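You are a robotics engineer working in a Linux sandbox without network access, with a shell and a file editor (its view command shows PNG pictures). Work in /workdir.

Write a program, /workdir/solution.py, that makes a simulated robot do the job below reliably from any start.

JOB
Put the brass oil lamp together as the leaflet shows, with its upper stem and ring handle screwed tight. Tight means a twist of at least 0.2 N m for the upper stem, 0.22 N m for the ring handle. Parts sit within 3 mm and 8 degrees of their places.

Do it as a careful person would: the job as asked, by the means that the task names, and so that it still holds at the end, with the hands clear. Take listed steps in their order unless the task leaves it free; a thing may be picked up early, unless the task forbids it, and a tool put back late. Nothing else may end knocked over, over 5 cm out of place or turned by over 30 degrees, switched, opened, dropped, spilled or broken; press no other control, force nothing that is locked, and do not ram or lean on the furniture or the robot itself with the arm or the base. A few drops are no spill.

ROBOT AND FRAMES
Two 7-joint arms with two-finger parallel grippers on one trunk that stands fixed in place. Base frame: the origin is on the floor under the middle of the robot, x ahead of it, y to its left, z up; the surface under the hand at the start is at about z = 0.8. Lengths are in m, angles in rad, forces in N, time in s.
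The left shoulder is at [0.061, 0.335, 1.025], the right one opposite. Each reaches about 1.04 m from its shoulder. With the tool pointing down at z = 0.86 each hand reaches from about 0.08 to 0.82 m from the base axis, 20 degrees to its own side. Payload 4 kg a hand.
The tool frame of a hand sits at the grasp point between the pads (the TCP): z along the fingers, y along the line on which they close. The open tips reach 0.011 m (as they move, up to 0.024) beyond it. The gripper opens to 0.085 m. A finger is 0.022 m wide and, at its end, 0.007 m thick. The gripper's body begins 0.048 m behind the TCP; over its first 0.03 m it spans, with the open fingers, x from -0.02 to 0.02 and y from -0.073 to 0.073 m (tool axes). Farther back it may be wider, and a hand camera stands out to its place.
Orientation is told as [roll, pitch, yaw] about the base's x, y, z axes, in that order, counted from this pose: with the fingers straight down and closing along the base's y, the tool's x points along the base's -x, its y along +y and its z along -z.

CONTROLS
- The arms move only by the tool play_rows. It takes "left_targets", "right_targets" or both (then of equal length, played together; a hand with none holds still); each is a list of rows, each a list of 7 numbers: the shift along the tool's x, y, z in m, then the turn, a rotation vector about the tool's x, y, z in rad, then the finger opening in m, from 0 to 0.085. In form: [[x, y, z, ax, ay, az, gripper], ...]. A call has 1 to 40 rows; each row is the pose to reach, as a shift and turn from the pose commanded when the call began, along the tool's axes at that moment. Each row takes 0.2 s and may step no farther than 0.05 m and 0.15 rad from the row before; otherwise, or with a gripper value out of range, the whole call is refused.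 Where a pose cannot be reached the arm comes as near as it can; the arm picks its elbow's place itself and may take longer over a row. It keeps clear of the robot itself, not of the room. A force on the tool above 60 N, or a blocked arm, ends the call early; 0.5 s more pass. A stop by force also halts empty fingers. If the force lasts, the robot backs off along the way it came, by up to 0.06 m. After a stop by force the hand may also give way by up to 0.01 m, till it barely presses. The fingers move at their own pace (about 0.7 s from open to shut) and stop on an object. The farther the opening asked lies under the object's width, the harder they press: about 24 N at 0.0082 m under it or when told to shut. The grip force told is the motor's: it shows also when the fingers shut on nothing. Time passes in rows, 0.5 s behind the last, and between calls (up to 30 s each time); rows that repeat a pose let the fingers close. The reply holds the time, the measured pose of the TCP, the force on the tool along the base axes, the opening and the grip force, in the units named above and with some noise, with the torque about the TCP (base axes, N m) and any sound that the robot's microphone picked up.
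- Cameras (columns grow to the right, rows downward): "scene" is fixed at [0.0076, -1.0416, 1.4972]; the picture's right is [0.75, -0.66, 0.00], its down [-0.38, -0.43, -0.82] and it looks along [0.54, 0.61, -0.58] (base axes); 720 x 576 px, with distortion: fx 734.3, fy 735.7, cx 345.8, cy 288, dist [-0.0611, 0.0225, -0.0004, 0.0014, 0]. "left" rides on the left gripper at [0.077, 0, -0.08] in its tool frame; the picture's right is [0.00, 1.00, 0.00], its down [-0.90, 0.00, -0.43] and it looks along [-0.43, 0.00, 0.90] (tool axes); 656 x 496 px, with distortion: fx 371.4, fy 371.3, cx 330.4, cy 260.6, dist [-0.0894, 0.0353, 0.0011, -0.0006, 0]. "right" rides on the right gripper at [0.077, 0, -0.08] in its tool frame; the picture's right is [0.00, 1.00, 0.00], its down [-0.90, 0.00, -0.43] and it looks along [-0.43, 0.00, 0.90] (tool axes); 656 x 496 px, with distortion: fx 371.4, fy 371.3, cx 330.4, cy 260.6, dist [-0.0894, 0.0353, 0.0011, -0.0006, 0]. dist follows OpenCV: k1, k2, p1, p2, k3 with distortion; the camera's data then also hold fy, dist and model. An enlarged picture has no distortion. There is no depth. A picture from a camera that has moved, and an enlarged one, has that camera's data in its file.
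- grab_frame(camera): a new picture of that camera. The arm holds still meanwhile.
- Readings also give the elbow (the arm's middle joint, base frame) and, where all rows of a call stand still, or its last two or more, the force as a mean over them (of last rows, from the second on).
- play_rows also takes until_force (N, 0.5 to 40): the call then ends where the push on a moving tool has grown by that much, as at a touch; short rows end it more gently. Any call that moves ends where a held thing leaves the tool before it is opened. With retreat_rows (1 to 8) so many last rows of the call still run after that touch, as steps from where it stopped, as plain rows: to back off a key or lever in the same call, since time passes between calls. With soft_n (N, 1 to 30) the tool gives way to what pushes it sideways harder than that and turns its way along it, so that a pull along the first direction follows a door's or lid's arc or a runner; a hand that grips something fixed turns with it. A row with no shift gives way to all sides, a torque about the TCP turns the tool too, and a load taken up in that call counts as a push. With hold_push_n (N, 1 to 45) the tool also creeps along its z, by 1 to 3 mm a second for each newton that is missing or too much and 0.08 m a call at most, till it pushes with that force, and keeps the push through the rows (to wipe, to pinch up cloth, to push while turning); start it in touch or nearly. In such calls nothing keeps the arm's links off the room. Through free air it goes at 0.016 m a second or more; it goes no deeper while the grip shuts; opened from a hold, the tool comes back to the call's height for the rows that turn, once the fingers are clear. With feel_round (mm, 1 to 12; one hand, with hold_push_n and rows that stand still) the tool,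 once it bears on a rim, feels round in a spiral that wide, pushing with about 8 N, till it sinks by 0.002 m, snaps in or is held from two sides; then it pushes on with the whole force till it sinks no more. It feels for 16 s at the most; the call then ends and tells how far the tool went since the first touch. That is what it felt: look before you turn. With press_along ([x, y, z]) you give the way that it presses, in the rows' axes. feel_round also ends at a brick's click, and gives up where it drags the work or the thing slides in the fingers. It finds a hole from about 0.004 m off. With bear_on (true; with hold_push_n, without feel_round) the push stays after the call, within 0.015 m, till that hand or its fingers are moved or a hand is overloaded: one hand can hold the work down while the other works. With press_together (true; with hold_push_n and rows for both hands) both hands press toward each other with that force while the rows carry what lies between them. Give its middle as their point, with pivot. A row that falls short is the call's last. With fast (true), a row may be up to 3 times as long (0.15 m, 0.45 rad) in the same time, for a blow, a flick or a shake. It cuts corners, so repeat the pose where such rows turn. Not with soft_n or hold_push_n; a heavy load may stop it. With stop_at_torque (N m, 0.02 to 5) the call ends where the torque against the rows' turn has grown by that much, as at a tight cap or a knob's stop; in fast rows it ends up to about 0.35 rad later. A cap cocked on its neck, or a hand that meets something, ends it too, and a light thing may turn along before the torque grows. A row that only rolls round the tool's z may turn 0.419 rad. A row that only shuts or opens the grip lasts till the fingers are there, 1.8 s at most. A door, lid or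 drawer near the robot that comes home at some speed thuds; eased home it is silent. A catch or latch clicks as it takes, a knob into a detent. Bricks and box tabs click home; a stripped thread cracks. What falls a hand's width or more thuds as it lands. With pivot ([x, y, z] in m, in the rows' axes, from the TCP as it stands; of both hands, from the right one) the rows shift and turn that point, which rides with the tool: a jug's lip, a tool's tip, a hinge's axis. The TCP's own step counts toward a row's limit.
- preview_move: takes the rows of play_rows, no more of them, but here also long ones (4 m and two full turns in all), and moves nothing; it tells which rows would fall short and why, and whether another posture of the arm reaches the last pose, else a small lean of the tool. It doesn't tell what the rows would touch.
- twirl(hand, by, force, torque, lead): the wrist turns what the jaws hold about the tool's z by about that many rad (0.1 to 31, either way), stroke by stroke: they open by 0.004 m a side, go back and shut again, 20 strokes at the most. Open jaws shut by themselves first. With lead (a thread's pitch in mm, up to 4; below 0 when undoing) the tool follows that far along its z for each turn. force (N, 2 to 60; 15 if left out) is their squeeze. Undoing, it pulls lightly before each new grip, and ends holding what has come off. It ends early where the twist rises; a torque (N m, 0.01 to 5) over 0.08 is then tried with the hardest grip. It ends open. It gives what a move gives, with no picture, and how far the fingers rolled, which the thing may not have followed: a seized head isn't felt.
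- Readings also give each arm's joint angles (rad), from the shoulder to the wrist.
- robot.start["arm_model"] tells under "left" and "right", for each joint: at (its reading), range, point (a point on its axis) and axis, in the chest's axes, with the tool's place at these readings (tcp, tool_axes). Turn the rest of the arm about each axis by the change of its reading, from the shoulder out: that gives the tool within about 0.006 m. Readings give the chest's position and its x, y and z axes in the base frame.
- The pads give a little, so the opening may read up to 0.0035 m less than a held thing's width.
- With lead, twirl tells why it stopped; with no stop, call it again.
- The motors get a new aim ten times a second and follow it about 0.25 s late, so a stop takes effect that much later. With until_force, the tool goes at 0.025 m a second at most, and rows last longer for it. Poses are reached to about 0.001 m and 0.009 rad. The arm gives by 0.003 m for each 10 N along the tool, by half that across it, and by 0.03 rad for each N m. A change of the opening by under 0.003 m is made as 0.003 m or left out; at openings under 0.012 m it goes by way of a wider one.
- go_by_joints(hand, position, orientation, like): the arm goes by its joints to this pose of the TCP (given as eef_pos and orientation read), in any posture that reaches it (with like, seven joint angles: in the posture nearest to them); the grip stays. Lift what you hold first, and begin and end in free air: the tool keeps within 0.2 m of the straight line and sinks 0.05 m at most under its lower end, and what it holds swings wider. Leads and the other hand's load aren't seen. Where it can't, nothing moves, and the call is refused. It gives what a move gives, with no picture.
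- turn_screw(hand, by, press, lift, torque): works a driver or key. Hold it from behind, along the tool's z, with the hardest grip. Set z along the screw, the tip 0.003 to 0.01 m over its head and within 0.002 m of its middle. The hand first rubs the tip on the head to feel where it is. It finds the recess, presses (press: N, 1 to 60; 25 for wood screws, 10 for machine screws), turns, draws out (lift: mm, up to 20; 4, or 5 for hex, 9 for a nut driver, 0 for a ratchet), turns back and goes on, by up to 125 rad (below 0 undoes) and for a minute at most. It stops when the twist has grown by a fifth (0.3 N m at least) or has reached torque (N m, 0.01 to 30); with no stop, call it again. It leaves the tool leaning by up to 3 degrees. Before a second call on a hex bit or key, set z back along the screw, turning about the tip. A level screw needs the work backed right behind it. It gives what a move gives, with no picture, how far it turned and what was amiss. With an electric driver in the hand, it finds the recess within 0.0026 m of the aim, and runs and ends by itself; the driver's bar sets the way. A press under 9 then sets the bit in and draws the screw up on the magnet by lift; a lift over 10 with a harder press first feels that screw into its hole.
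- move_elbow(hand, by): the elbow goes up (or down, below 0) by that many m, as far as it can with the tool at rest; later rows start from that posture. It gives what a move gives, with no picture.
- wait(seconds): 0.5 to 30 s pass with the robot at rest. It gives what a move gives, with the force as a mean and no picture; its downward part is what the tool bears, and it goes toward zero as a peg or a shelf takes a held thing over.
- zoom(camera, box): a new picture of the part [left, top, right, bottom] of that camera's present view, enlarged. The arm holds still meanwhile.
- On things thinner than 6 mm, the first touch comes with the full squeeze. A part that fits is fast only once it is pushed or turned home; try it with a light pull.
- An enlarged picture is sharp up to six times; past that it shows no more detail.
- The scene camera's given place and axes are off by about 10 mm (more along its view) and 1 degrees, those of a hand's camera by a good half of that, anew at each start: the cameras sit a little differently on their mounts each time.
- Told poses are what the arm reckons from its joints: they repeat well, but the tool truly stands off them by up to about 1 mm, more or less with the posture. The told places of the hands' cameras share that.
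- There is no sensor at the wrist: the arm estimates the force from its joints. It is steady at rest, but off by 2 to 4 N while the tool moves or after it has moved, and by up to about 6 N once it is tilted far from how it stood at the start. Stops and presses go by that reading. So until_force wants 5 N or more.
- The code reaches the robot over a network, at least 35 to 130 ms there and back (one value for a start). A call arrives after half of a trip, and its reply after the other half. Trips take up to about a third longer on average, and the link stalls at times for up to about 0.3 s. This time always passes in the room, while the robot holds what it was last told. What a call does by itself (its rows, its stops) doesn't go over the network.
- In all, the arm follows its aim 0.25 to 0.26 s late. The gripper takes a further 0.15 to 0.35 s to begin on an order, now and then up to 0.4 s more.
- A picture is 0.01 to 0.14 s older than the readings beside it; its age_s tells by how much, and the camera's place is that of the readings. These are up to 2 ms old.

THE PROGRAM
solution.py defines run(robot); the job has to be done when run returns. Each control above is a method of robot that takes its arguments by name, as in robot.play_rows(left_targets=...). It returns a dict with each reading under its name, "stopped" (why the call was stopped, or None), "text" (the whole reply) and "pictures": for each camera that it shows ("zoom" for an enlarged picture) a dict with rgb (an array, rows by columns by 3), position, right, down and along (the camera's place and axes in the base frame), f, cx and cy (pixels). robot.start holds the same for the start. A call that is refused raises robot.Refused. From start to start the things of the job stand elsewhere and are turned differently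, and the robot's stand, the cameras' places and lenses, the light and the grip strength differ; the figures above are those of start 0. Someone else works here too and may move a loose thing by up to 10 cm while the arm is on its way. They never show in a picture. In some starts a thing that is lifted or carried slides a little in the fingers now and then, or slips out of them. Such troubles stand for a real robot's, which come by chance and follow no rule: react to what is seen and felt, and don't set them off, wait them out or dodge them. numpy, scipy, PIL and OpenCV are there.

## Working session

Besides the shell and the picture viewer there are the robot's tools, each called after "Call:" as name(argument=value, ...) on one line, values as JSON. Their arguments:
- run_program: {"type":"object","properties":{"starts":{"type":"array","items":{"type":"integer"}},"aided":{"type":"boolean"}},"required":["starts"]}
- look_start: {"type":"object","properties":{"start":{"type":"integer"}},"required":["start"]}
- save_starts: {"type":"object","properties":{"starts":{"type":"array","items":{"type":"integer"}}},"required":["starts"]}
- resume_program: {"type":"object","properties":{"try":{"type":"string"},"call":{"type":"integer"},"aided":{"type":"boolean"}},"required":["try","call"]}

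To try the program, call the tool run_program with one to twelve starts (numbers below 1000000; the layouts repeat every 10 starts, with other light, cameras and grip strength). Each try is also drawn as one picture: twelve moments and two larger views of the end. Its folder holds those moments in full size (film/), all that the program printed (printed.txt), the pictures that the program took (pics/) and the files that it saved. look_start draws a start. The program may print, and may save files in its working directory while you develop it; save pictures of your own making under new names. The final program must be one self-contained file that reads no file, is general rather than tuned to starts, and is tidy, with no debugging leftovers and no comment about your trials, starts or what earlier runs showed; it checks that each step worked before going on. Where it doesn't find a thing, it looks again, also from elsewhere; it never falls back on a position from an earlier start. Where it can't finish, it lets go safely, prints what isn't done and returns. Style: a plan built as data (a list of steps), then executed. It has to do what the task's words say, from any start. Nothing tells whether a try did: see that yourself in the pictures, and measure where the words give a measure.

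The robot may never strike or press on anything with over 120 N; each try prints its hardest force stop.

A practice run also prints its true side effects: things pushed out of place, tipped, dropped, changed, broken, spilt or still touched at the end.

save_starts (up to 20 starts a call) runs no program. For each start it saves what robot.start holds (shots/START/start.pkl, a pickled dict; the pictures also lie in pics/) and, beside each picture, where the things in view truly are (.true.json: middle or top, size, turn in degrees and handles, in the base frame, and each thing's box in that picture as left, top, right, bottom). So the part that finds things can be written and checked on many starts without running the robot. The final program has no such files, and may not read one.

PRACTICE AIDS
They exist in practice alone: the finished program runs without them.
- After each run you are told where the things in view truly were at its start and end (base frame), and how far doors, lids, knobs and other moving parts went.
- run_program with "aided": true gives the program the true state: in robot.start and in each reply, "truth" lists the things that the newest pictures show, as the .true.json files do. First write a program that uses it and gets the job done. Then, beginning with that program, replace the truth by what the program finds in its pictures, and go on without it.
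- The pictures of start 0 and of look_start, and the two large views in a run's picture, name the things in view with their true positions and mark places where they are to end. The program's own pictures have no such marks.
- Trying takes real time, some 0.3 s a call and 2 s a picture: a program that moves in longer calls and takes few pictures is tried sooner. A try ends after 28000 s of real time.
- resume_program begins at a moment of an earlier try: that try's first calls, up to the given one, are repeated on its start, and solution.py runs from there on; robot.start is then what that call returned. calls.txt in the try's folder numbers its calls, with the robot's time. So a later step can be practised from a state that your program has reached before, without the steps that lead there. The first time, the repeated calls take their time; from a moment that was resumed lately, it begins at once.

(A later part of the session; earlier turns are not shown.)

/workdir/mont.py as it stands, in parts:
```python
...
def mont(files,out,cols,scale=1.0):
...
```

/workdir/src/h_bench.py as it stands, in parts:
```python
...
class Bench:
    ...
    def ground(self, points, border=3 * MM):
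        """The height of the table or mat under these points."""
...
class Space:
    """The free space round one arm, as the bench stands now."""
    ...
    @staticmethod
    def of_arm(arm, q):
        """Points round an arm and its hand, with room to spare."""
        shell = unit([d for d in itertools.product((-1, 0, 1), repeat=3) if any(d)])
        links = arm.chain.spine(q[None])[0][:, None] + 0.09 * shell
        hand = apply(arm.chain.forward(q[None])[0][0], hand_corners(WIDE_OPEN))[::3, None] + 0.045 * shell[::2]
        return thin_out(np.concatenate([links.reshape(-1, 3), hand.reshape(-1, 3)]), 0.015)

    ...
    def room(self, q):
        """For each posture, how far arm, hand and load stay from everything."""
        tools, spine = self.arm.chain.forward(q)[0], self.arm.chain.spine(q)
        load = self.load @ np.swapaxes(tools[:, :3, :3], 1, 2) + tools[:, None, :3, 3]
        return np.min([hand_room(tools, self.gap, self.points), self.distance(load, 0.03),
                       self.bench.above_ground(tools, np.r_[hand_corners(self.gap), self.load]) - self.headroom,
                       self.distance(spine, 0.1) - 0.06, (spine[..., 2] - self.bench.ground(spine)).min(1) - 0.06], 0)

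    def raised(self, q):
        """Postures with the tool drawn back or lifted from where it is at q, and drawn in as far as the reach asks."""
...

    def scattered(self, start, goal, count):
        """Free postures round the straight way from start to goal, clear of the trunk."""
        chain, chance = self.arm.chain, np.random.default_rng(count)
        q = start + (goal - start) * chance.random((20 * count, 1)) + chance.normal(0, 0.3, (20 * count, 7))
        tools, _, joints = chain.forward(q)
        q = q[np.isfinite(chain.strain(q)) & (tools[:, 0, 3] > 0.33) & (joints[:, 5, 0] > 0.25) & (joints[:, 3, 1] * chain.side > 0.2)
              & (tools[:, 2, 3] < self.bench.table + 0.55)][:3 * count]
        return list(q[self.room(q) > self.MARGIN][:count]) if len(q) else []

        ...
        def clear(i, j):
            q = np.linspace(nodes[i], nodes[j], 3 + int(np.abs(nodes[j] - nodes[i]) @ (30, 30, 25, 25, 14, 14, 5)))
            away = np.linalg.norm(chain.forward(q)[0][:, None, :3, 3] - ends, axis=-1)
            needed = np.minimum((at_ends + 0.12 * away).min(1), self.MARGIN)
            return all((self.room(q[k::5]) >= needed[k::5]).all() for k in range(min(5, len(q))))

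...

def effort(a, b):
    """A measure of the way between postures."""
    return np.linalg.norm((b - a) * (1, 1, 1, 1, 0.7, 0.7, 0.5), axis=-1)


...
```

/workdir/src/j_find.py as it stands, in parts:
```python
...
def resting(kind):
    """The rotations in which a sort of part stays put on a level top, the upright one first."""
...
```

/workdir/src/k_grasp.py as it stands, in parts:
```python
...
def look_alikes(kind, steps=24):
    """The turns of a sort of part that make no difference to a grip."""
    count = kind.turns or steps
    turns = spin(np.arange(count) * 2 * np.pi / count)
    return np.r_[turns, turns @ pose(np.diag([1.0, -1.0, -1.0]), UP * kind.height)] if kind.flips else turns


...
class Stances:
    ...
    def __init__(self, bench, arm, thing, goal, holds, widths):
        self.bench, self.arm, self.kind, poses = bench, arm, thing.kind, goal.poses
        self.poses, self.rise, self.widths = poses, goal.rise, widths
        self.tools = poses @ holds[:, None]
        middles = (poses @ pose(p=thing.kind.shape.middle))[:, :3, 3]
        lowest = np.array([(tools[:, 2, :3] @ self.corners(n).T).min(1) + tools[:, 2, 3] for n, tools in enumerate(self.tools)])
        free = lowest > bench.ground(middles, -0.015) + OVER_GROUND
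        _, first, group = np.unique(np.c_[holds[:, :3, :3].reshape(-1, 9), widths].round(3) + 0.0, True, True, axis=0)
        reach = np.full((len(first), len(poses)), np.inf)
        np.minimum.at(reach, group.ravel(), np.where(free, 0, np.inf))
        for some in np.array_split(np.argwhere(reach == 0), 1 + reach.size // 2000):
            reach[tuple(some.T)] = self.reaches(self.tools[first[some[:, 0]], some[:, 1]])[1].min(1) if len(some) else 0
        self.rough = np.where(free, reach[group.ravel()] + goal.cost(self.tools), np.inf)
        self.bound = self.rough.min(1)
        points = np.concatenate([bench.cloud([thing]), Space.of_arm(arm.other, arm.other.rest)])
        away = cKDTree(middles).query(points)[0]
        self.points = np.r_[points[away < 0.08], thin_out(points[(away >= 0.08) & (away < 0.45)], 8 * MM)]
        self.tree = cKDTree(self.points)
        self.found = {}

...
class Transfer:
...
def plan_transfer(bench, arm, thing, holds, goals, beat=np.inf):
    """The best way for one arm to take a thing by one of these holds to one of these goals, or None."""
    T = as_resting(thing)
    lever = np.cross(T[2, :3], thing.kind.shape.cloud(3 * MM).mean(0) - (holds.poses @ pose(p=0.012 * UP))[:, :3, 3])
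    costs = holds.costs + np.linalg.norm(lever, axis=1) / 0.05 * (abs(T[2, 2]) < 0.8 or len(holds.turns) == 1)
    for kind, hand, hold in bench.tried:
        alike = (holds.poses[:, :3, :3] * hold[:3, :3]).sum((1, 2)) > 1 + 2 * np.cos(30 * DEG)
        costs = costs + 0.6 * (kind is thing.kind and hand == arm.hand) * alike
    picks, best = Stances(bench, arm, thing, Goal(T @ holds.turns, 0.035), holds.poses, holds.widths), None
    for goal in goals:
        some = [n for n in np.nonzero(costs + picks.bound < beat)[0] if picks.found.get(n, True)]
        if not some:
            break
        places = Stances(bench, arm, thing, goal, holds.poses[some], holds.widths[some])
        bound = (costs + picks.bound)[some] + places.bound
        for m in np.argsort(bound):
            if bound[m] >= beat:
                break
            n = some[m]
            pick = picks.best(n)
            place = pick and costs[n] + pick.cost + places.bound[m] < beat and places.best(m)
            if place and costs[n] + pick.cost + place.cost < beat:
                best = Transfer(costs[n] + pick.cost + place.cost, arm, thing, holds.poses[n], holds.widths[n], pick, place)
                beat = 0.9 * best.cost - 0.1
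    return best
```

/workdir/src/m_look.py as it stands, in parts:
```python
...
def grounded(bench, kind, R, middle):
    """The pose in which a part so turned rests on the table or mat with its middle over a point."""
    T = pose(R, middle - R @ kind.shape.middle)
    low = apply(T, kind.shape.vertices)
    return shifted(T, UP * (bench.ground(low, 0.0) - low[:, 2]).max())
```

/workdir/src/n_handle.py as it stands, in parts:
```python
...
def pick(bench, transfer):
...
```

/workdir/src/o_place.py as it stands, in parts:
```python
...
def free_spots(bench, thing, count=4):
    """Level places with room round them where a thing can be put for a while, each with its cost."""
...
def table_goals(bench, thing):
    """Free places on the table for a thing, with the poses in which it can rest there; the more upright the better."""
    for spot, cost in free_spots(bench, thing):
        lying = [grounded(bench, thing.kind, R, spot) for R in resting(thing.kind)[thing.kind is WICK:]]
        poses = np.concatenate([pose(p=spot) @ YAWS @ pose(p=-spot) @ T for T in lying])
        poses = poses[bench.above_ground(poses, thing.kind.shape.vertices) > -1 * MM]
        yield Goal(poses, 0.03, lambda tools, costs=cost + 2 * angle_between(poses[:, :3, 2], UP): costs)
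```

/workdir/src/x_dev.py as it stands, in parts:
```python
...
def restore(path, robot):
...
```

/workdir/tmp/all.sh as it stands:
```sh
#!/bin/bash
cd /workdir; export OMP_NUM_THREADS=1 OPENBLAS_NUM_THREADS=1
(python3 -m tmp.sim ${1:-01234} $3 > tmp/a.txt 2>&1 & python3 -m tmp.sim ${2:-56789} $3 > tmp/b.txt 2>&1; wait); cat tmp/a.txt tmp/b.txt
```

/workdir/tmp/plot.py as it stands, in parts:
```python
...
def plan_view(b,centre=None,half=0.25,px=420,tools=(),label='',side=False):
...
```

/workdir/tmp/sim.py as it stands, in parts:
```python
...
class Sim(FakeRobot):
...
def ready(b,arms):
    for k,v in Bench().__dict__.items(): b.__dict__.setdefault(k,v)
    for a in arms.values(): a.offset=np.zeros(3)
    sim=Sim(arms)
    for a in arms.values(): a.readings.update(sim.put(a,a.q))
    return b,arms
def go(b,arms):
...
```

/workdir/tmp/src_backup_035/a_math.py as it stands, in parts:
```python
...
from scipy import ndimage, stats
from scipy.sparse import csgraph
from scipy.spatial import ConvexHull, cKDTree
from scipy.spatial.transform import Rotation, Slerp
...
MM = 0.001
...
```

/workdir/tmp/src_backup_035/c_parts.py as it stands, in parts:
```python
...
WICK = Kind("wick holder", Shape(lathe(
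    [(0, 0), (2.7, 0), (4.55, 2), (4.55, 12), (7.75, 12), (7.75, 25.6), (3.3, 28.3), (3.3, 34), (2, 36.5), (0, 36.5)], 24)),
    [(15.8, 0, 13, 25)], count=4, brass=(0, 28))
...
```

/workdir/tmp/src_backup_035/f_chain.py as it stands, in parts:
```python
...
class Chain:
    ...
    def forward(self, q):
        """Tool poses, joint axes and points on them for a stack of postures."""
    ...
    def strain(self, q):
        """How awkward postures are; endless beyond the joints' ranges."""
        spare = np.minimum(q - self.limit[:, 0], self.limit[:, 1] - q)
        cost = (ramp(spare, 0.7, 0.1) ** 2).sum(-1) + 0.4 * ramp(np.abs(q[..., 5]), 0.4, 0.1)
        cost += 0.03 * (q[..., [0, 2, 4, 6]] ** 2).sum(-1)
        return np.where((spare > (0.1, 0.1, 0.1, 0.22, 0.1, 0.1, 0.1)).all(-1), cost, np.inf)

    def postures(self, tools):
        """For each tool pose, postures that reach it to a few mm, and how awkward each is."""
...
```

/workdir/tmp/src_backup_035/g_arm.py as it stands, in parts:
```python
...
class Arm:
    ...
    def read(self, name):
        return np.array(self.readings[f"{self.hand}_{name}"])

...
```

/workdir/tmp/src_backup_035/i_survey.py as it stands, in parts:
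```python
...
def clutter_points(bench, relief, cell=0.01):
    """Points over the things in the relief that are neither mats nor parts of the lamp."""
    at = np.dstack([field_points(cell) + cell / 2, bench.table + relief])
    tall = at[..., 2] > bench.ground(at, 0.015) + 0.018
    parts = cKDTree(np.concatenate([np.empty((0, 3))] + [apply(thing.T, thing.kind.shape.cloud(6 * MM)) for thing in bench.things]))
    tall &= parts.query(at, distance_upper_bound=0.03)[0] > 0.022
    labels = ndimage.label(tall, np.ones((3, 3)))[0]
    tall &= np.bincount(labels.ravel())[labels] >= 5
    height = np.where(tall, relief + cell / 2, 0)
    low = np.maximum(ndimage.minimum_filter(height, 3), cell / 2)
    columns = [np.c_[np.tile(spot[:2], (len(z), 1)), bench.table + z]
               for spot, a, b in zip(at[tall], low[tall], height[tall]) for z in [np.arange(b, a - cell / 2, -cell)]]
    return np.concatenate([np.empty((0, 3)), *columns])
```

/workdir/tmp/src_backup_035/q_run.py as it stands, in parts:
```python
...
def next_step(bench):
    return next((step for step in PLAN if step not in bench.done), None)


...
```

```bash
cd /workdir && cat > tmp/one.py <<'E'
"""one.py L state [steps]: go on from a harness checkpoint"""
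from tmp.sim import *
def resume(L,name): return ready(*restore('tmp/benches/state_0000_%s%s.pkl'%(L,name),None))
def step_once(b,arms):
    LOG.clear();st=dev.next_step(b);t=time.process_time()
    try:
        b.done[st]=st.action(b,arms,st);res='ok'
    except Trouble as e: res='FAIL %s'%e
    return res,time.process_time()-t
if __name__=='__main__':
    b,arms=resume(sys.argv[1],sys.argv[2])
    for _ in range(int(sys.argv[3]) if sys.argv[3:] else 1):
        print(dev.next_step(b),*step_once(b,arms));print('\n'.join('   '+l for l in LOG))
E
python3 -m tmp.one 0 s13 & python3 -m tmp.one 7 s10; wait; python3 -m tmp.one 3 s12 2
```

```text
screw the upper stem FAIL there is no free way for the arm 2.2366184889999996
   screw right 0.31 [ 0.3875  0.8638 -0.3612  0.5663  0.276   1.7378  0.2047]
mount the ring handle FAIL there is no free way for the arm 14.300668175999999
   plan ring handle 2 1 right 3.77 w22 | tilt 14 az -102 camz 0.23 open 40 c 0.27 | tilt 115 az -30 camz 0.91 open 40 c 1.23
mount the fluted collar FAIL there is no way to bring the fluted collar to its place 19.969047601
   plan fluted collar 8 1 None
   plan fluted collar 8 4 right 11.59 w27 | tilt 10 az -76 camz -0.17 open 45 c 1.49 | tilt 10 az -96 camz -0.17 open 45 c 8.18
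   plan fluted collar 1 4 right 10.93 w26 | tilt 22 az -118 camz -0.37 open 44 c 0.47 | tilt 22 az -93 camz -0.37 open 44 c 7.45
   plan fluted collar 8 1 None
   plan fluted collar 8 4 right 10.56 w27 | tilt 0 az -179 camz -0.00 open 45 c 0.72 | tilt 0 az 173 camz -0.00 open 45 c 8.11
   plan fluted collar 1 4 right 10.26 w26 | tilt 2 az 45 camz 0.03 open 44 c 0.47 | tilt 2 az 45 camz 0.03 open 44 c 7.07
   plan fluted collar 8 1 None
   plan fluted collar 8 4 right 11.13 w27 | tilt 0 az -179 camz -0.00 open 45 c 0.71 | tilt 0 az 158 camz -0.00 open 45 c 8.08
   plan fluted collar 1 4 right 10.80 w28 | tilt 11 az 108 camz 0.18 open 46 c 0.34 | tilt 11 az 3 camz 0.18 open 46 c 6.93
   plan fluted collar 8 1 None
   plan fluted collar 8 4 right 11.98 w27 | tilt 0 az -82 camz -0.00 open 45 c 1.67 | tilt 0 az 128 camz -0.00 open 45 c 7.97
   plan fluted collar 1 4 right 11.33 w28 | tilt 2 az 45 camz 0.03 open 46 c 1.28 | tilt 2 az 0 camz 0.03 open 46 c 7.30
mount the fluted collar FAIL there is no way to bring the fluted collar to its place 18.010027442
   plan fluted collar 8 1 None
   plan fluted collar 8 4 right 11.97 w27 | tilt 0 az -104 camz -0.00 open 45 c 1.67 | tilt 0 az 128 camz -0.00 open 45 c 7.97
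   plan fluted collar 1 4 right 11.35 w28 | tilt 2 az 45 camz 0.03 open 46 c 1.27 | tilt 2 az 0 camz 0.03 open 46 c 7.47
   plan fluted collar 8 1 None
   plan fluted collar 8 4 right 11.93 w29 | tilt 0 az -138 camz -0.00 open 47 c 1.65 | tilt 0 az 110 camz -0.00 open 47 c 7.95
   plan fluted collar 1 4 right 11.49 w28 | tilt 2 az 45 camz 0.03 open 46 c 1.28 | tilt 2 az 0 camz 0.03 open 46 c 7.52
   plan fluted collar 8 1 None
   plan fluted collar 8 4 right 11.94 w29 | tilt 0 az -160 camz -0.00 open 47 c 1.65 | tilt 0 az 110 camz -0.00 open 47 c 7.95
   plan fluted collar 1 4 right 11.41 w26 | tilt 7 az -81 camz -0.12 open 44 c 1.30 | tilt 7 az 159 camz -0.12 open 44 c 7.17
   plan fluted collar 8 1 None
   plan fluted collar 8 4 right 11.96 w29 | tilt 0 az 147 camz -0.00 open 47 c 1.66 | tilt 0 az 125 camz -0.00 open 47 c 7.97
   plan fluted collar 1 4 right 9.18 w26 | tilt 48 az 36 camz 0.75 open 44 c 1.54 | tilt 42 az -35 camz -0.67 open 44 c 4.12
```

```bash
cd /workdir && python3 - <<'E'
p='/workdir/src/o_place.py';s=open(p).read()
s=s.replace('''        lying = [grounded(bench, thing.kind, R, spot) for R in resting(thing.kind)[thing.kind is WICK:]]
''','''        lying = [grounded(bench, kind, R @ turn[:3, :3], spot) for R in resting(kind)[kind is WICK:]
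                 for turn in look_alikes(kind, 1)[:None if kind.turns and abs(R[2, 2]) < 0.99 else 1]]
''').replace('''    for spot, cost in free_spots(bench, thing):
''','''    kind = thing.kind
    for spot, cost in free_spots(bench, thing):
''').replace("poses, thing.kind.shape.vertices","poses, kind.shape.vertices")
open(p,'w').write(s)
E
cat > tmp/p6.py <<'E'
from tmp.one import *
from tmp.plot import plan_view
ims=[]
real=dev.Space.route
def route(self,start,goal):
    r=real(self,start,goal)
    if r is None:
        print('no route',self.arm.hand,start,goal,self.room(np.array([start,goal]))/MM)
        T=self.arm.chain.forward(np.array([start,goal]))[0];print(T[:,:3,3],T[:,:3,2])
        o=self.arm.other
        for side in (False,True): ims.append(plan_view(self.bench,(0.6,0,1.0),0.5,500,[(t,self.gap) for t in T]+[(o.T,o.gap)],side=side))
    return r
dev.Space.route=route
for L,n in ((7,'s10'),(0,'s13')):
    b,arms=resume(L,n);print(step_once(b,arms))
mont(ims,'tmp/o.png',2,1)
E
python3 -m tmp.p6 & python3 -m tmp.one 3 s12 1; wait
```

```text
mount the fluted collar FAIL there is no free way for the arm 8.660922724
   plan fluted collar 8 1 None
   plan fluted collar 8 4 right 11.59 w27 | tilt 10 az -76 camz -0.17 open 45 c 1.49 | tilt 10 az -96 camz -0.17 open 45 c 8.18
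   plan fluted collar 1 4 right 9.09 w26 | tilt 27 az -79 camz -0.46 open 44 c 0.75 | tilt 63 az -51 camz 0.89 open 44 c 5.39
no route right [ 1.0077  0.8758 -0.1443  1.9083  1.7732  1.5172  0.378 ] [ 0.3875  0.8638 -0.3612  0.5663  0.276   1.7378  0.2047] [18.395  19.3037]
[[ 0.5504 -0.0235  0.9764]
 [ 0.6123 -0.04    1.0442]] [[ 0.9623 -0.2578 -0.0871]
 [ 0.0001  0.     -1.    ]]
('FAIL there is no free way for the arm', 3.3210717690000005)
no route right [ 0.1239  0.6719 -0.0056  1.4589  0.2535  1.1037 -2.0369] [ 1.4503  1.1762  0.636   1.8136 -1.7159 -1.4613  0.3048] [30.     14.9713]
[[ 0.5686 -0.3325  0.886 ]
 [ 0.5343 -0.0788  1.0547]] [[-0.0485 -0.2286 -0.9723]
 [ 0.7849 -0.4532  0.4226]]
('FAIL there is no free way for the arm', 15.516193612000002)
```

View /workdir/tmp/o.png

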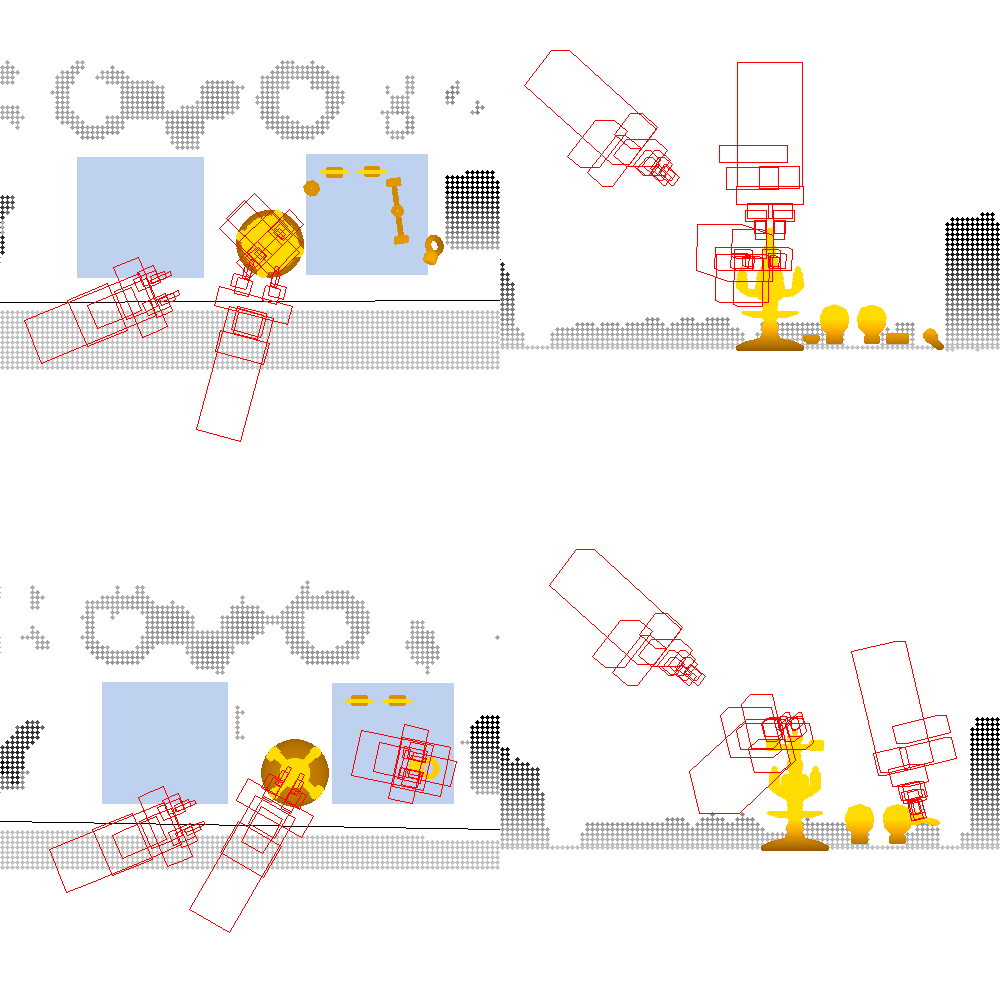

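```bash
cd /workdir && cat > tmp/p7.py <<'E'
from tmp.one import *
real=dev.Space.route
def route(self,start,goal):
    r=real(self,start,goal)
    if r is None:
        A=[start,*self.raised(start)];B=[goal,*self.raised(goal)]
        def prof(a,b):
            q=np.linspace(a,b,40);return self.room(q).min()/MM
        print('A',[(self.arm.chain.forward(a[None])[0][0,:3,3]*1000).round().tolist() for a in A],[round(prof(start,a)) for a in A])
        print('B',[(self.arm.chain.forward(a[None])[0][0,:3,3]*1000).round().tolist() for a in B],[round(prof(goal,a)) for a in B])
        print(np.array([[prof(a,b) for b in B] for a in A]).round())
        print('scattered',len(self.scattered(start,goal,40)))
    return r
dev.Space.route=route
for L,n in ((7,'s10'),(0,'s13'),(3,'s12')):
    b,arms=resume(L,n);print(step_once(b,arms))
E
python3 -m tmp.p7
```

```text
A [[550.0, -24.0, 976.0], [493.0, -8.0, 982.0], [550.0, -24.0, 1016.0], [550.0, -24.0, 1100.0], [550.0, -24.0, 1200.0]] [18, 18, 18, 18, 18]
B [[612.0, -40.0, 1044.0], [577.0, -59.0, 1104.0], [612.0, -40.0, 1084.0], [577.0, -59.0, 1100.0], [471.0, -114.0, 1200.0]] [19, 16, 19, 15, 16]
[[-28. -23. -49. -21.   7.]
 [-43. -44. -54. -42.   9.]
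 [-27. -25. -44. -24.  15.]
 [-15.   1. -25.   2.  30.]
 [ 13.  30.  19.  30.  30.]]
scattered 40
('FAIL there is no free way for the arm', 3.3147913150000003)
A [[569.0, -332.0, 886.0], [571.0, -319.0, 944.0], [569.0, -332.0, 926.0], [569.0, -332.0, 1000.0], [569.0, -332.0, 1100.0], [479.0, -332.0, 1200.0]] [30, 30, 30, 30, 30, 30]
B [[534.0, -79.0, 1055.0], [487.0, -52.0, 1029.0], [534.0, -79.0, 1095.0], [534.0, -79.0, 1200.0]] [15, 8, 15, 14]
[[-46. -46. -46. -45.]
 [-45. -46. -45. -35.]
 [-45. -45. -44. -39.]
 [-43. -40. -37. -17.]
 [-17. -12. -13.  -1.]
 [-14. -10. -13. -14.]]
scattered 40
('FAIL there is no free way for the arm', 14.316795975000002)
A [[619.0, -385.0, 864.0], [613.0, -358.0, 918.0], [619.0, -385.0, 904.0], [619.0, -385.0, 921.0], [619.0, -385.0, 1001.0], [618.0, -385.0, 1100.0], [619.0, -385.0, 1201.0]] [30, 30, 30, 30, 30, 30, 24]
B [[571.0, -218.0, 867.0], [537.0, -177.0, 894.0], [571.0, -218.0, 907.0], [571.0, -218.0, 921.0], [571.0, -218.0, 1001.0], [571.0, -218.0, 1101.0], [571.0, -218.0, 1200.0]] [19, -8, 12, 12, 5, 5, -8]
[[-46. -45. -45. -46. -21. -17.  -9.]
 [-46. -46. -46. -46. -22. -16.   3.]
 [-46. -46. -45. -45. -17.  -6.   2.]
 [-46. -45. -46. -46. -15.  -4.  11.]
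 [-45. -46. -45. -45. -13.  17.  30.]
 [-45. -45. -45. -45. -11.  30.  30.]
 [-46. -41. -45. -44. -12.  30.  30.]]
scattered 40
('FAIL there is no free way for the arm', 10.785299966)
```

```bash
cd /workdir && python3 - <<'E'
p='/workdir/src/h_bench.py';s=open(p).read()
a=s.index("    def scattered(");b=s.index("def effort(")
s=s[:a]+'''    def scattered(self, start, goal, count=6000):
        """Postures strewn ever wider round the straight way from start to goal, clear of the trunk and over the table."""
        chain, chance = self.arm.chain, np.random.default_rng(len(self.arm.trail))
        q = start + (goal - start) * chance.random((count, 1)) + chance.normal(0, np.linspace(0.3, 0.8, count)[:, None], (count, 7))
        tools, _, joints = chain.forward(q)
        within = (np.abs(tools[:, :3, 3] - (0.6, 0.25 * chain.side, self.bench.table + 0.35)) < (0.28, 0.35, 0.25)).all(1)
        return q[np.isfinite(chain.strain(q)) & within & (joints[:, 5, 0] > 0.25) & (joints[:, 3, 1] * chain.side > 0.2)][:400]

    def route(self, start, goal):
        """Postures from start to goal between which the joints may go evenly, or None."""
        chain = self.arm.chain
        ends = chain.forward(np.array([start, goal]))[0][:, :3, 3]
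        at_ends = np.minimum(self.room(np.array([start, goal])) - 3 * MM, self.MARGIN)

        def advance(a, b):
            """The last posture with room round it on the way from a to b; near the ends less room will do."""
            q = np.linspace(a, b, 3 + int(np.abs(b - a) @ (30, 30, 25, 25, 14, 14, 5)))
            away = np.linalg.norm(chain.forward(q)[0][:, None, :3, 3] - ends, axis=-1)
            needed = np.minimum((at_ends + 0.1 * away).min(1), self.MARGIN)
            for first in range(1, len(q), 12):
                tight = self.room(q[first:first + 12]) < needed[first:first + 12]
                if tight.any():
                    return q[max(first + tight.argmax() - 2, 0)]
            return b

        def grow(tree, target):
            way = min(tree, key=lambda way: effort(way[-1], target))
            tree.append([*way, advance(way[-1], target)])
            return tree[-1]

        def shortened(way):
            far = next(k for k in range(len(way) - 1, 0, -1) if k == 1 or advance(way[0], way[k]) is way[k])
            return [way[0], *(shortened(way[far:]) if far < len(way) - 1 else way[-1:])]

        if advance(start, goal) is goal:
            return [start, goal]
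        trees = [[[end]] + [[end, q] for q in self.raised(end) if advance(end, q) is q] for end in (start, goal)]
        for out, home in sorted(itertools.product(*trees), key=lambda pair: way_length(pair[0] + pair[1][::-1]))[1:]:
            if advance(out[-1], home[-1]) is home[-1]:
                return out + home[::-1]
        for n, target in enumerate([*self.raised((start + goal) / 2), *self.arm.trail[:-7:-1], *self.scattered(start, goal)]):
            for side in (0, 1):
                grown = grow(trees[side], target)
                met = grow(trees[1 - side], grown[-1])
                if met[-1] is grown[-1]:
                    return shortened((grown + met[-2::-1])[::1 - 2 * side])
        return None


def way_length(postures):
    return sum(effort(a, b) + 0.3 for a, b in zip(postures, postures[1:]))


'''.replace("for n, target in enumerate([*self.raised((start + goal) / 2), *self.arm.trail[:-7:-1], *self.scattered(start, goal)]):","for target in (*self.raised((start + goal) / 2), *self.arm.trail[:-7:-1], *self.scattered(start, goal)):")+s[b:]
s=s.replace("def of_arm(arm, q):","def of_arm(arm, q, spare=0.0):")
s=s.replace("+ 0.09 * shell","+ (0.075 + spare) * shell").replace("+ 0.045 * shell[::2]","+ (0.035 + spare) * shell[::2]")
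open(p,'w').write(s)
p='/workdir/src/k_grasp.py';s=open(p).read()
s=s.replace("Space.of_arm(arm.other, arm.other.rest)","Space.of_arm(arm.other, arm.other.rest, Space.MARGIN)")
s=s.replace('''            if place and costs[n] + pick.cost + place.cost < beat:
                best = Transfer(costs[n] + pick.cost + place.cost, arm,''','''            cost = costs[n] + pick.cost + place.cost + 0.15 * max(effort(pick.q_above, place.q_above) - 1.5, 0) if place else np.inf
            if cost < beat:
                best = Transfer(cost, arm,''')
open(p,'w').write(s)
p='/workdir/src/i_survey.py';s=open(p).read()
s=s.replace("tall = at[..., 2] > bench.ground(at, 0.015) + 0.018","tall = at[..., 2] > np.maximum(bench.ground(at, 0.015), bench.table) + 0.018")
open(p,'w').write(s)
p='/workdir/src/a_math.py';s=open(p).read()
s=s.replace("from scipy.sparse import csgraph\n","")
open(p,'w').write(s)
p='/workdir/tmp/sim.py';s=open(p).read()
s=s.replace("    sim=Sim(arms)\n","    sim=Sim(arms)\n    b.clutter=b.clutter[b.clutter[:,0]>np.polyval(b.edge,b.clutter[:,1])]\n")
open(p,'w').write(s)
E
export OMP_NUM_THREADS=1 OPENBLAS_NUM_THREADS=1; (python3 -m tmp.one 0 s13 ; python3 -m tmp.one 7 s10) & python3 -m tmp.one 3 s12 1; wait
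```

```text
mount the ring handle ok 7.222904728
   plan ring handle 2 1 right 4.00 w22 | tilt 14 az -102 camz 0.23 open 40 c 0.27 | tilt 115 az -30 camz 0.91 open 40 c 1.23
screw the upper stem ok 2.54931918
   screw right 0.31 [ 0.3875  0.8638 -0.3612  0.5663  0.276   1.7378  0.2047]
mount the fluted collar ok 12.034379979999999
   plan fluted collar 8 1 None
   plan fluted collar 8 4 right 11.59 w27 | tilt 10 az -76 camz -0.17 open 45 c 1.49 | tilt 10 az -96 camz -0.17 open 45 c 8.18
   plan fluted collar 1 4 right 9.26 w26 | tilt 27 az -79 camz -0.46 open 44 c 0.75 | tilt 63 az -51 camz 0.89 open 44 c 5.39
   plan fluted collar 8 1 right 1.70 w27 | tilt 10 az 128 camz -0.17 open 45 c 0.49 | tilt 80 az -23 camz 0.98 open 45 c 0.78
```

```bash
cd /workdir && tmp/all.sh 01234 56789 plan | grep -v "wick.*tilt [0-3]\?[0-9] az [^|]*|.*tilt [0-3]\?[0-9] az\|baluster\|bead\|drip\|oil\|lamp foot\|font lid\|lamp shade" | cut -c1-150
```

```text
0 FAIL mount the ring handle: there is no free way for the arm cpu 231 calls 304 plans 15 setbacks 7
   plan upper stem 24 1 right 1.69 w26 | tilt 22 az -40 camz -0.38 open 44 c 0.68 | tilt 70 az 90 camz 0.94 open 44 c 0.49
   plan shade bar 2 1 right 2.16 w20 | tilt 5 az 28 camz 0.09 open 38 c 0.41 | tilt 5 az 34 camz 0.09 open 38 c 0.97
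   plan fluted collar 8 1 right 1.08 w29 | tilt 5 az 2 camz 0.09 open 47 c 0.30 | tilt 5 az 30 camz 0.09 open 47 c 0.33
   plan ring handle 2 1 right 4.30 w22 | tilt 14 az -102 camz 0.23 open 40 c 0.26 | tilt 115 az -45 camz 0.91 open 40 c 1.51
1 ok cpu 54 calls 368 plans 19 setbacks 0
   plan wick holder 24 1 left 3.90 w16 | tilt 9 az 90 camz 0.16 open 34 c 0.67 | tilt 100 az -60 camz 0.98 open 34 c 1.48
   plan upper stem 24 1 right 1.21 w26 | tilt 22 az -8 camz -0.38 open 44 c 0.40 | tilt 70 az 105 camz 0.94 open 44 c 0.39
   plan shade bar 2 1 right 2.43 w20 | tilt 10 az -93 camz 0.17 open 38 c 0.52 | tilt 10 az -11 camz 0.17 open 38 c 0.77
   plan fluted collar 8 1 right 1.30 w29 | tilt 15 az -67 camz 0.26 open 47 c 0.46 | tilt 15 az 30 camz 0.26 open 47 c 0.40
   plan ring handle 2 1 None
   plan ring handle 2 4 None
   plan ring handle 1 4 right 4.85 w38 | tilt 32 az 36 camz -0.52 open 56 c 0.93 | tilt 71 az -36 camz 0.88 open 56 c 0.62
   plan ring handle 2 1 right 0.48 w6 | tilt 30 az 45 camz 0.50 open 24 c 0.22 | tilt 30 az 30 camz 0.50 open 24 c 0.20
2 ok cpu 62 calls 399 plans 20 setbacks 0
   plan shade bar 2 3 left 4.10 w20 | tilt 5 az -116 camz 0.09 open 38 c 0.64 | tilt 5 az -0 camz 0.09 open 38 c 2.64
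   plan wick holder 24 1 left 3.45 w16 | tilt 5 az -92 camz -0.08 open 34 c 0.71 | tilt 85 az -75 camz 1.00 open 34 c 0.90
   plan upper stem 24 1 None
   plan upper stem 24 4 None
   plan upper stem 1 4 right 6.52 w77 | tilt 14 az 18 camz 0.25 open 85 c 0.73 | tilt 14 az 38 camz 0.25 open 85 c 3.94
   plan upper stem 24 1 right 0.91 w26 | tilt 12 az 120 camz -0.21 open 44 c 0.13 | tilt 80 az 75 camz 0.98 open 44 c 0.25
   plan shade bar 2 1 left 2.37 w20 | tilt 10 az -0 camz 0.17 open 38 c 0.43 | tilt 10 az -11 camz 0.17 open 38 c 0.79
   plan fluted collar 8 1 right 1.41 w29 | tilt 15 az 39 camz 0.26 open 47 c 0.52 | tilt 15 az 45 camz 0.26 open 47 c 0.46
   plan ring handle 2 1 right 5.14 w22 | tilt 14 az -95 camz 0.24 open 33 c 0.86 | tilt 115 az 75 camz 0.91 open 40 c 1.79
3 ok cpu 88 calls 373 plans 19 setbacks 0
   plan upper stem 24 1 right 1.16 w26 | tilt 30 az -33 camz -0.50 open 44 c 0.60 | tilt 35 az 45 camz 0.57 open 44 c 0.31
   plan shade bar 2 1 right 2.42 w20 | tilt 10 az -90 camz 0.17 open 38 c 0.52 | tilt 10 az -11 camz 0.17 open 38 c 0.75
   plan fluted collar 8 1 None
   plan fluted collar 8 4 right 11.39 w29 | tilt 10 az -99 camz -0.17 open 47 c 1.21 | tilt 10 az 91 camz -0.17 open 47 c 8.26
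   plan fluted collar 1 4 right 9.36 w26 | tilt 27 az -79 camz -0.46 open 44 c 0.79 | tilt 63 az -36 camz 0.89 open 44 c 5.46
   plan fluted collar 8 1 right 1.76 w27 | tilt 10 az 143 camz -0.17 open 45 c 0.49 | tilt 80 az 82 camz 0.98 open 45 c 0.89
   plan ring handle 2 1 right 4.36 w22 | tilt 12 az -63 camz 0.20 open 40 c 0.27 | tilt 115 az 75 camz 0.91 open 40 c 1.70
4 ok cpu 66 calls 350 plans 16 setbacks 0
   plan upper stem 24 1 right 2.04 w26 | tilt 16 az 25 camz -0.11 open 44 c 0.94 | tilt 85 az 60 camz 1.00 open 44 c 0.53
   plan shade bar 2 1 right 2.65 w20 | tilt 10 az 2 camz 0.17 open 38 c 0.74 | tilt 10 az 64 camz 0.17 open 38 c 0.72
   plan fluted collar 8 1 right 1.42 w27 | tilt 15 az -120 camz 0.26 open 45 c 0.49 | tilt 15 az 52 camz 0.26 open 45 c 0.49
   plan ring handle 2 1 right 3.38 w22 | tilt 66 az -46 camz 0.92 open 40 c 0.33 | tilt 35 az -30 camz -0.57 open 40 c 0.86
5 ok cpu 92 calls 354 plans 16 setbacks 0
   plan upper stem 24 1 right 2.08 w8 | tilt 20 az -14 camz -0.22 open 26 c 0.89 | tilt 80 az 75 camz 0.98 open 26 c 0.22
   plan shade bar 2 1 right 2.36 w20 | tilt 20 az 81 camz 0.34 open 38 c 0.38 | tilt 20 az 64 camz 0.34 open 38 c 0.45
   plan fluted collar 8 1 right 0.99 w29 | tilt 15 az 43 camz 0.26 open 47 c 0.20 | tilt 15 az 60 camz 0.26 open 47 c 0.35
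   plan ring handle 2 1 right 0.32 w6 | tilt 20 az 90 camz 0.34 open 24 c 0.18 | tilt 20 az 60 camz 0.34 open 24 c 0.03
6 ok cpu 70 calls 369 plans 16 setbacks 0
   plan wick holder 24 1 left 3.07 w16 | tilt 1 az -118 camz -0.01 open 34 c 0.45 | tilt 90 az -60 camz 1.00 open 34 c 0.91
   plan upper stem 24 1 right 2.00 w8 | tilt 8 az -6 camz 0.14 open 26 c 0.52 | tilt 100 az 0 camz 0.98 open 26 c 0.39
   plan shade bar 2 1 left 4.07 w20 | tilt 35 az -78 camz 0.58 open 26 c 2.15 | tilt 35 az -101 camz 0.57 open 38 c 0.79
   plan fluted collar 8 1 right 1.57 w29 | tilt 35 az 114 camz 0.57 open 47 c 0.78 | tilt 35 az 45 camz 0.57 open 47 c 0.51
   plan ring handle 2 1 right 3.65 w22 | tilt 67 az -4 camz 0.92 open 40 c 0.57 | tilt 35 az -15 camz -0.57 open 40 c 0.90
7 ok cpu 73 calls 363 plans 19 setbacks 0
   plan upper stem 24 1 right 4.31 w26 | tilt 17 az -44 camz 0.12 open 37 c 1.44 | tilt 85 az -15 camz -1.00 open 44 c 1.59
   plan shade bar 2 1 right 2.22 w20 | tilt 10 az 9 camz 0.17 open 38 c 0.30 | tilt 10 az -11 camz 0.17 open 38 c 0.77
   plan fluted collar 8 1 right 1.36 w29 | tilt 10 az -12 camz 0.17 open 47 c 0.54 | tilt 10 az 30 camz 0.17 open 47 c 0.37
   plan ring handle 2 1 None
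   plan ring handle 2 4 right 5.69 w22 | tilt 30 az 65 camz -0.06 open 40 c 0.88 | tilt 14 az -33 camz 0.24 open 40 c 3.98
   plan ring handle 1 4 right 5.69 w22 | tilt 30 az 65 camz -0.06 open 40 c 0.88 | tilt 14 az -33 camz 0.24 open 40 c 3.98
   plan ring handle 2 1 right 4.93 w22 | tilt 14 az -33 camz 0.24 open 40 c 0.07 | tilt 115 az 75 camz 0.91 open 40 c 1.90
8 ok cpu 73 calls 353 plans 16 setbacks 0
   plan upper stem 24 1 right 1.26 w8 | tilt 28 az -12 camz -0.40 open 26 c 0.35 | tilt 40 az 45 camz 0.64 open 26 c 0.07
   plan shade bar 2 1 left 2.18 w20 | tilt 10 az -95 camz 0.17 open 38 c 0.23 | tilt 10 az -11 camz 0.17 open 38 c 0.50
   plan fluted collar 8 1 right 1.33 w27 | tilt 7 az -83 camz 0.12 open 45 c 0.27 | tilt 65 az 37 camz 0.91 open 45 c 0.77
   plan ring handle 2 1 right 3.78 w22 | tilt 66 az 13 camz 0.92 open 40 c 0.64 | tilt 35 az -0 camz -0.57 open 40 c 0.98
9 ok cpu 67 calls 376 plans 19 setbacks 0
   plan upper stem 24 1 right 4.61 w8 | tilt 23 az 90 camz 0.39 open 26 c 1.54 | tilt 115 az 15 camz 0.91 open 26 c 0.86
   plan shade bar 2 1 None
   plan shade bar 2 4 None
   plan shade bar 1 4 right 3.69 w20 | tilt 5 az 53 camz 0.09 open 31 c 1.19 | tilt 5 az 27 camz 0.09 open 38 c 0.77
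   plan shade bar 2 1 right 2.07 w20 | tilt 25 az 60 camz 0.42 open 38 c 0.20 | tilt 25 az 79 camz 0.42 open 38 c 0.63
   plan fluted collar 8 1 right 1.48 w29 | tilt 35 az -98 camz 0.57 open 47 c 0.50 | tilt 65 az 105 camz 0.91 open 47 c 0.59
   plan ring handle 2 1 right 3.85 w22 | tilt 14 az 85 camz 0.24 open 40 c 0.21 | tilt 115 az -0 camz 0.91 open 40 c 1.14
```

```bash
cd /workdir && cat > tmp/p7.py <<'E'
from tmp.one import *
from tmp.plot import plan_view
real=dev.Space.route
def route(self,start,goal):
    r=real(self,start,goal)
    if r is None:
        print(start,goal)
        A=[start,*self.raised(start)];B=[goal,*self.raised(goal)]
        def prof(a,b):
            q=np.linspace(a,b,40);return self.room(q).min()/MM
        print('A',[(self.arm.chain.forward(a[None])[0][0,:3,3]*1000).round().tolist() for a in A],[round(prof(start,a)) for a in A])
        print('B',[(self.arm.chain.forward(a[None])[0][0,:3,3]*1000).round().tolist() for a in B],[round(prof(goal,a)) for a in B])
        print(np.array([[prof(a,b) for b in B] for a in A]).round())
        print('scattered',len(self.scattered(start,goal)))
        print(self.arm.chain.forward(goal[None])[2][0,[1,3,5]])
        T=self.arm.chain.forward(np.array([start,goal]))[0];o=self.arm.other
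        mont([plan_view(self.bench,(0.5,0,1.0),0.5,500,[(t,self.gap) for t in T]+[(o.T,o.gap)],side=side) for side in (False,True)],'tmp/o.png',2,1)
    return r
dev.Space.route=route
for L,n in ((0,'s13'),):
    b,arms=resume(L,n);print(step_once(b,arms))
E
python3 -m tmp.p7
```

```text
[ 0.1239  0.6719 -0.0056  1.4589  0.2535  1.1037 -2.0369] [ 1.4361  1.2181  0.6289  1.5778 -1.9498 -1.618   0.6116]
A [[569.0, -332.0, 886.0], [571.0, -319.0, 944.0], [569.0, -332.0, 926.0], [569.0, -332.0, 1000.0], [569.0, -332.0, 1100.0], [479.0, -332.0, 1200.0]] [30, 30, 30, 30, 30, 30]
B [[508.0, -74.0, 1055.0], [469.0, -36.0, 1029.0], [508.0, -74.0, 1095.0], [508.0, -74.0, 1200.0]] [15, 8, 15, -1]
[[-44. -38. -37. -17.]
 [-17. -10. -16. -14.]
 [-29. -18. -19. -11.]
 [ -9.  -2. -16. -19.]
 [-10.  -5. -10. -33.]
 [-11. -18. -12. -40.]]
scattered 400
[[ 0.0652 -0.3306  1.0246]
 [ 0.1196  0.0617  1.1665]
 [ 0.3095  0.1241  0.9237]]
('FAIL there is no free way for the arm', 27.768285047)
```

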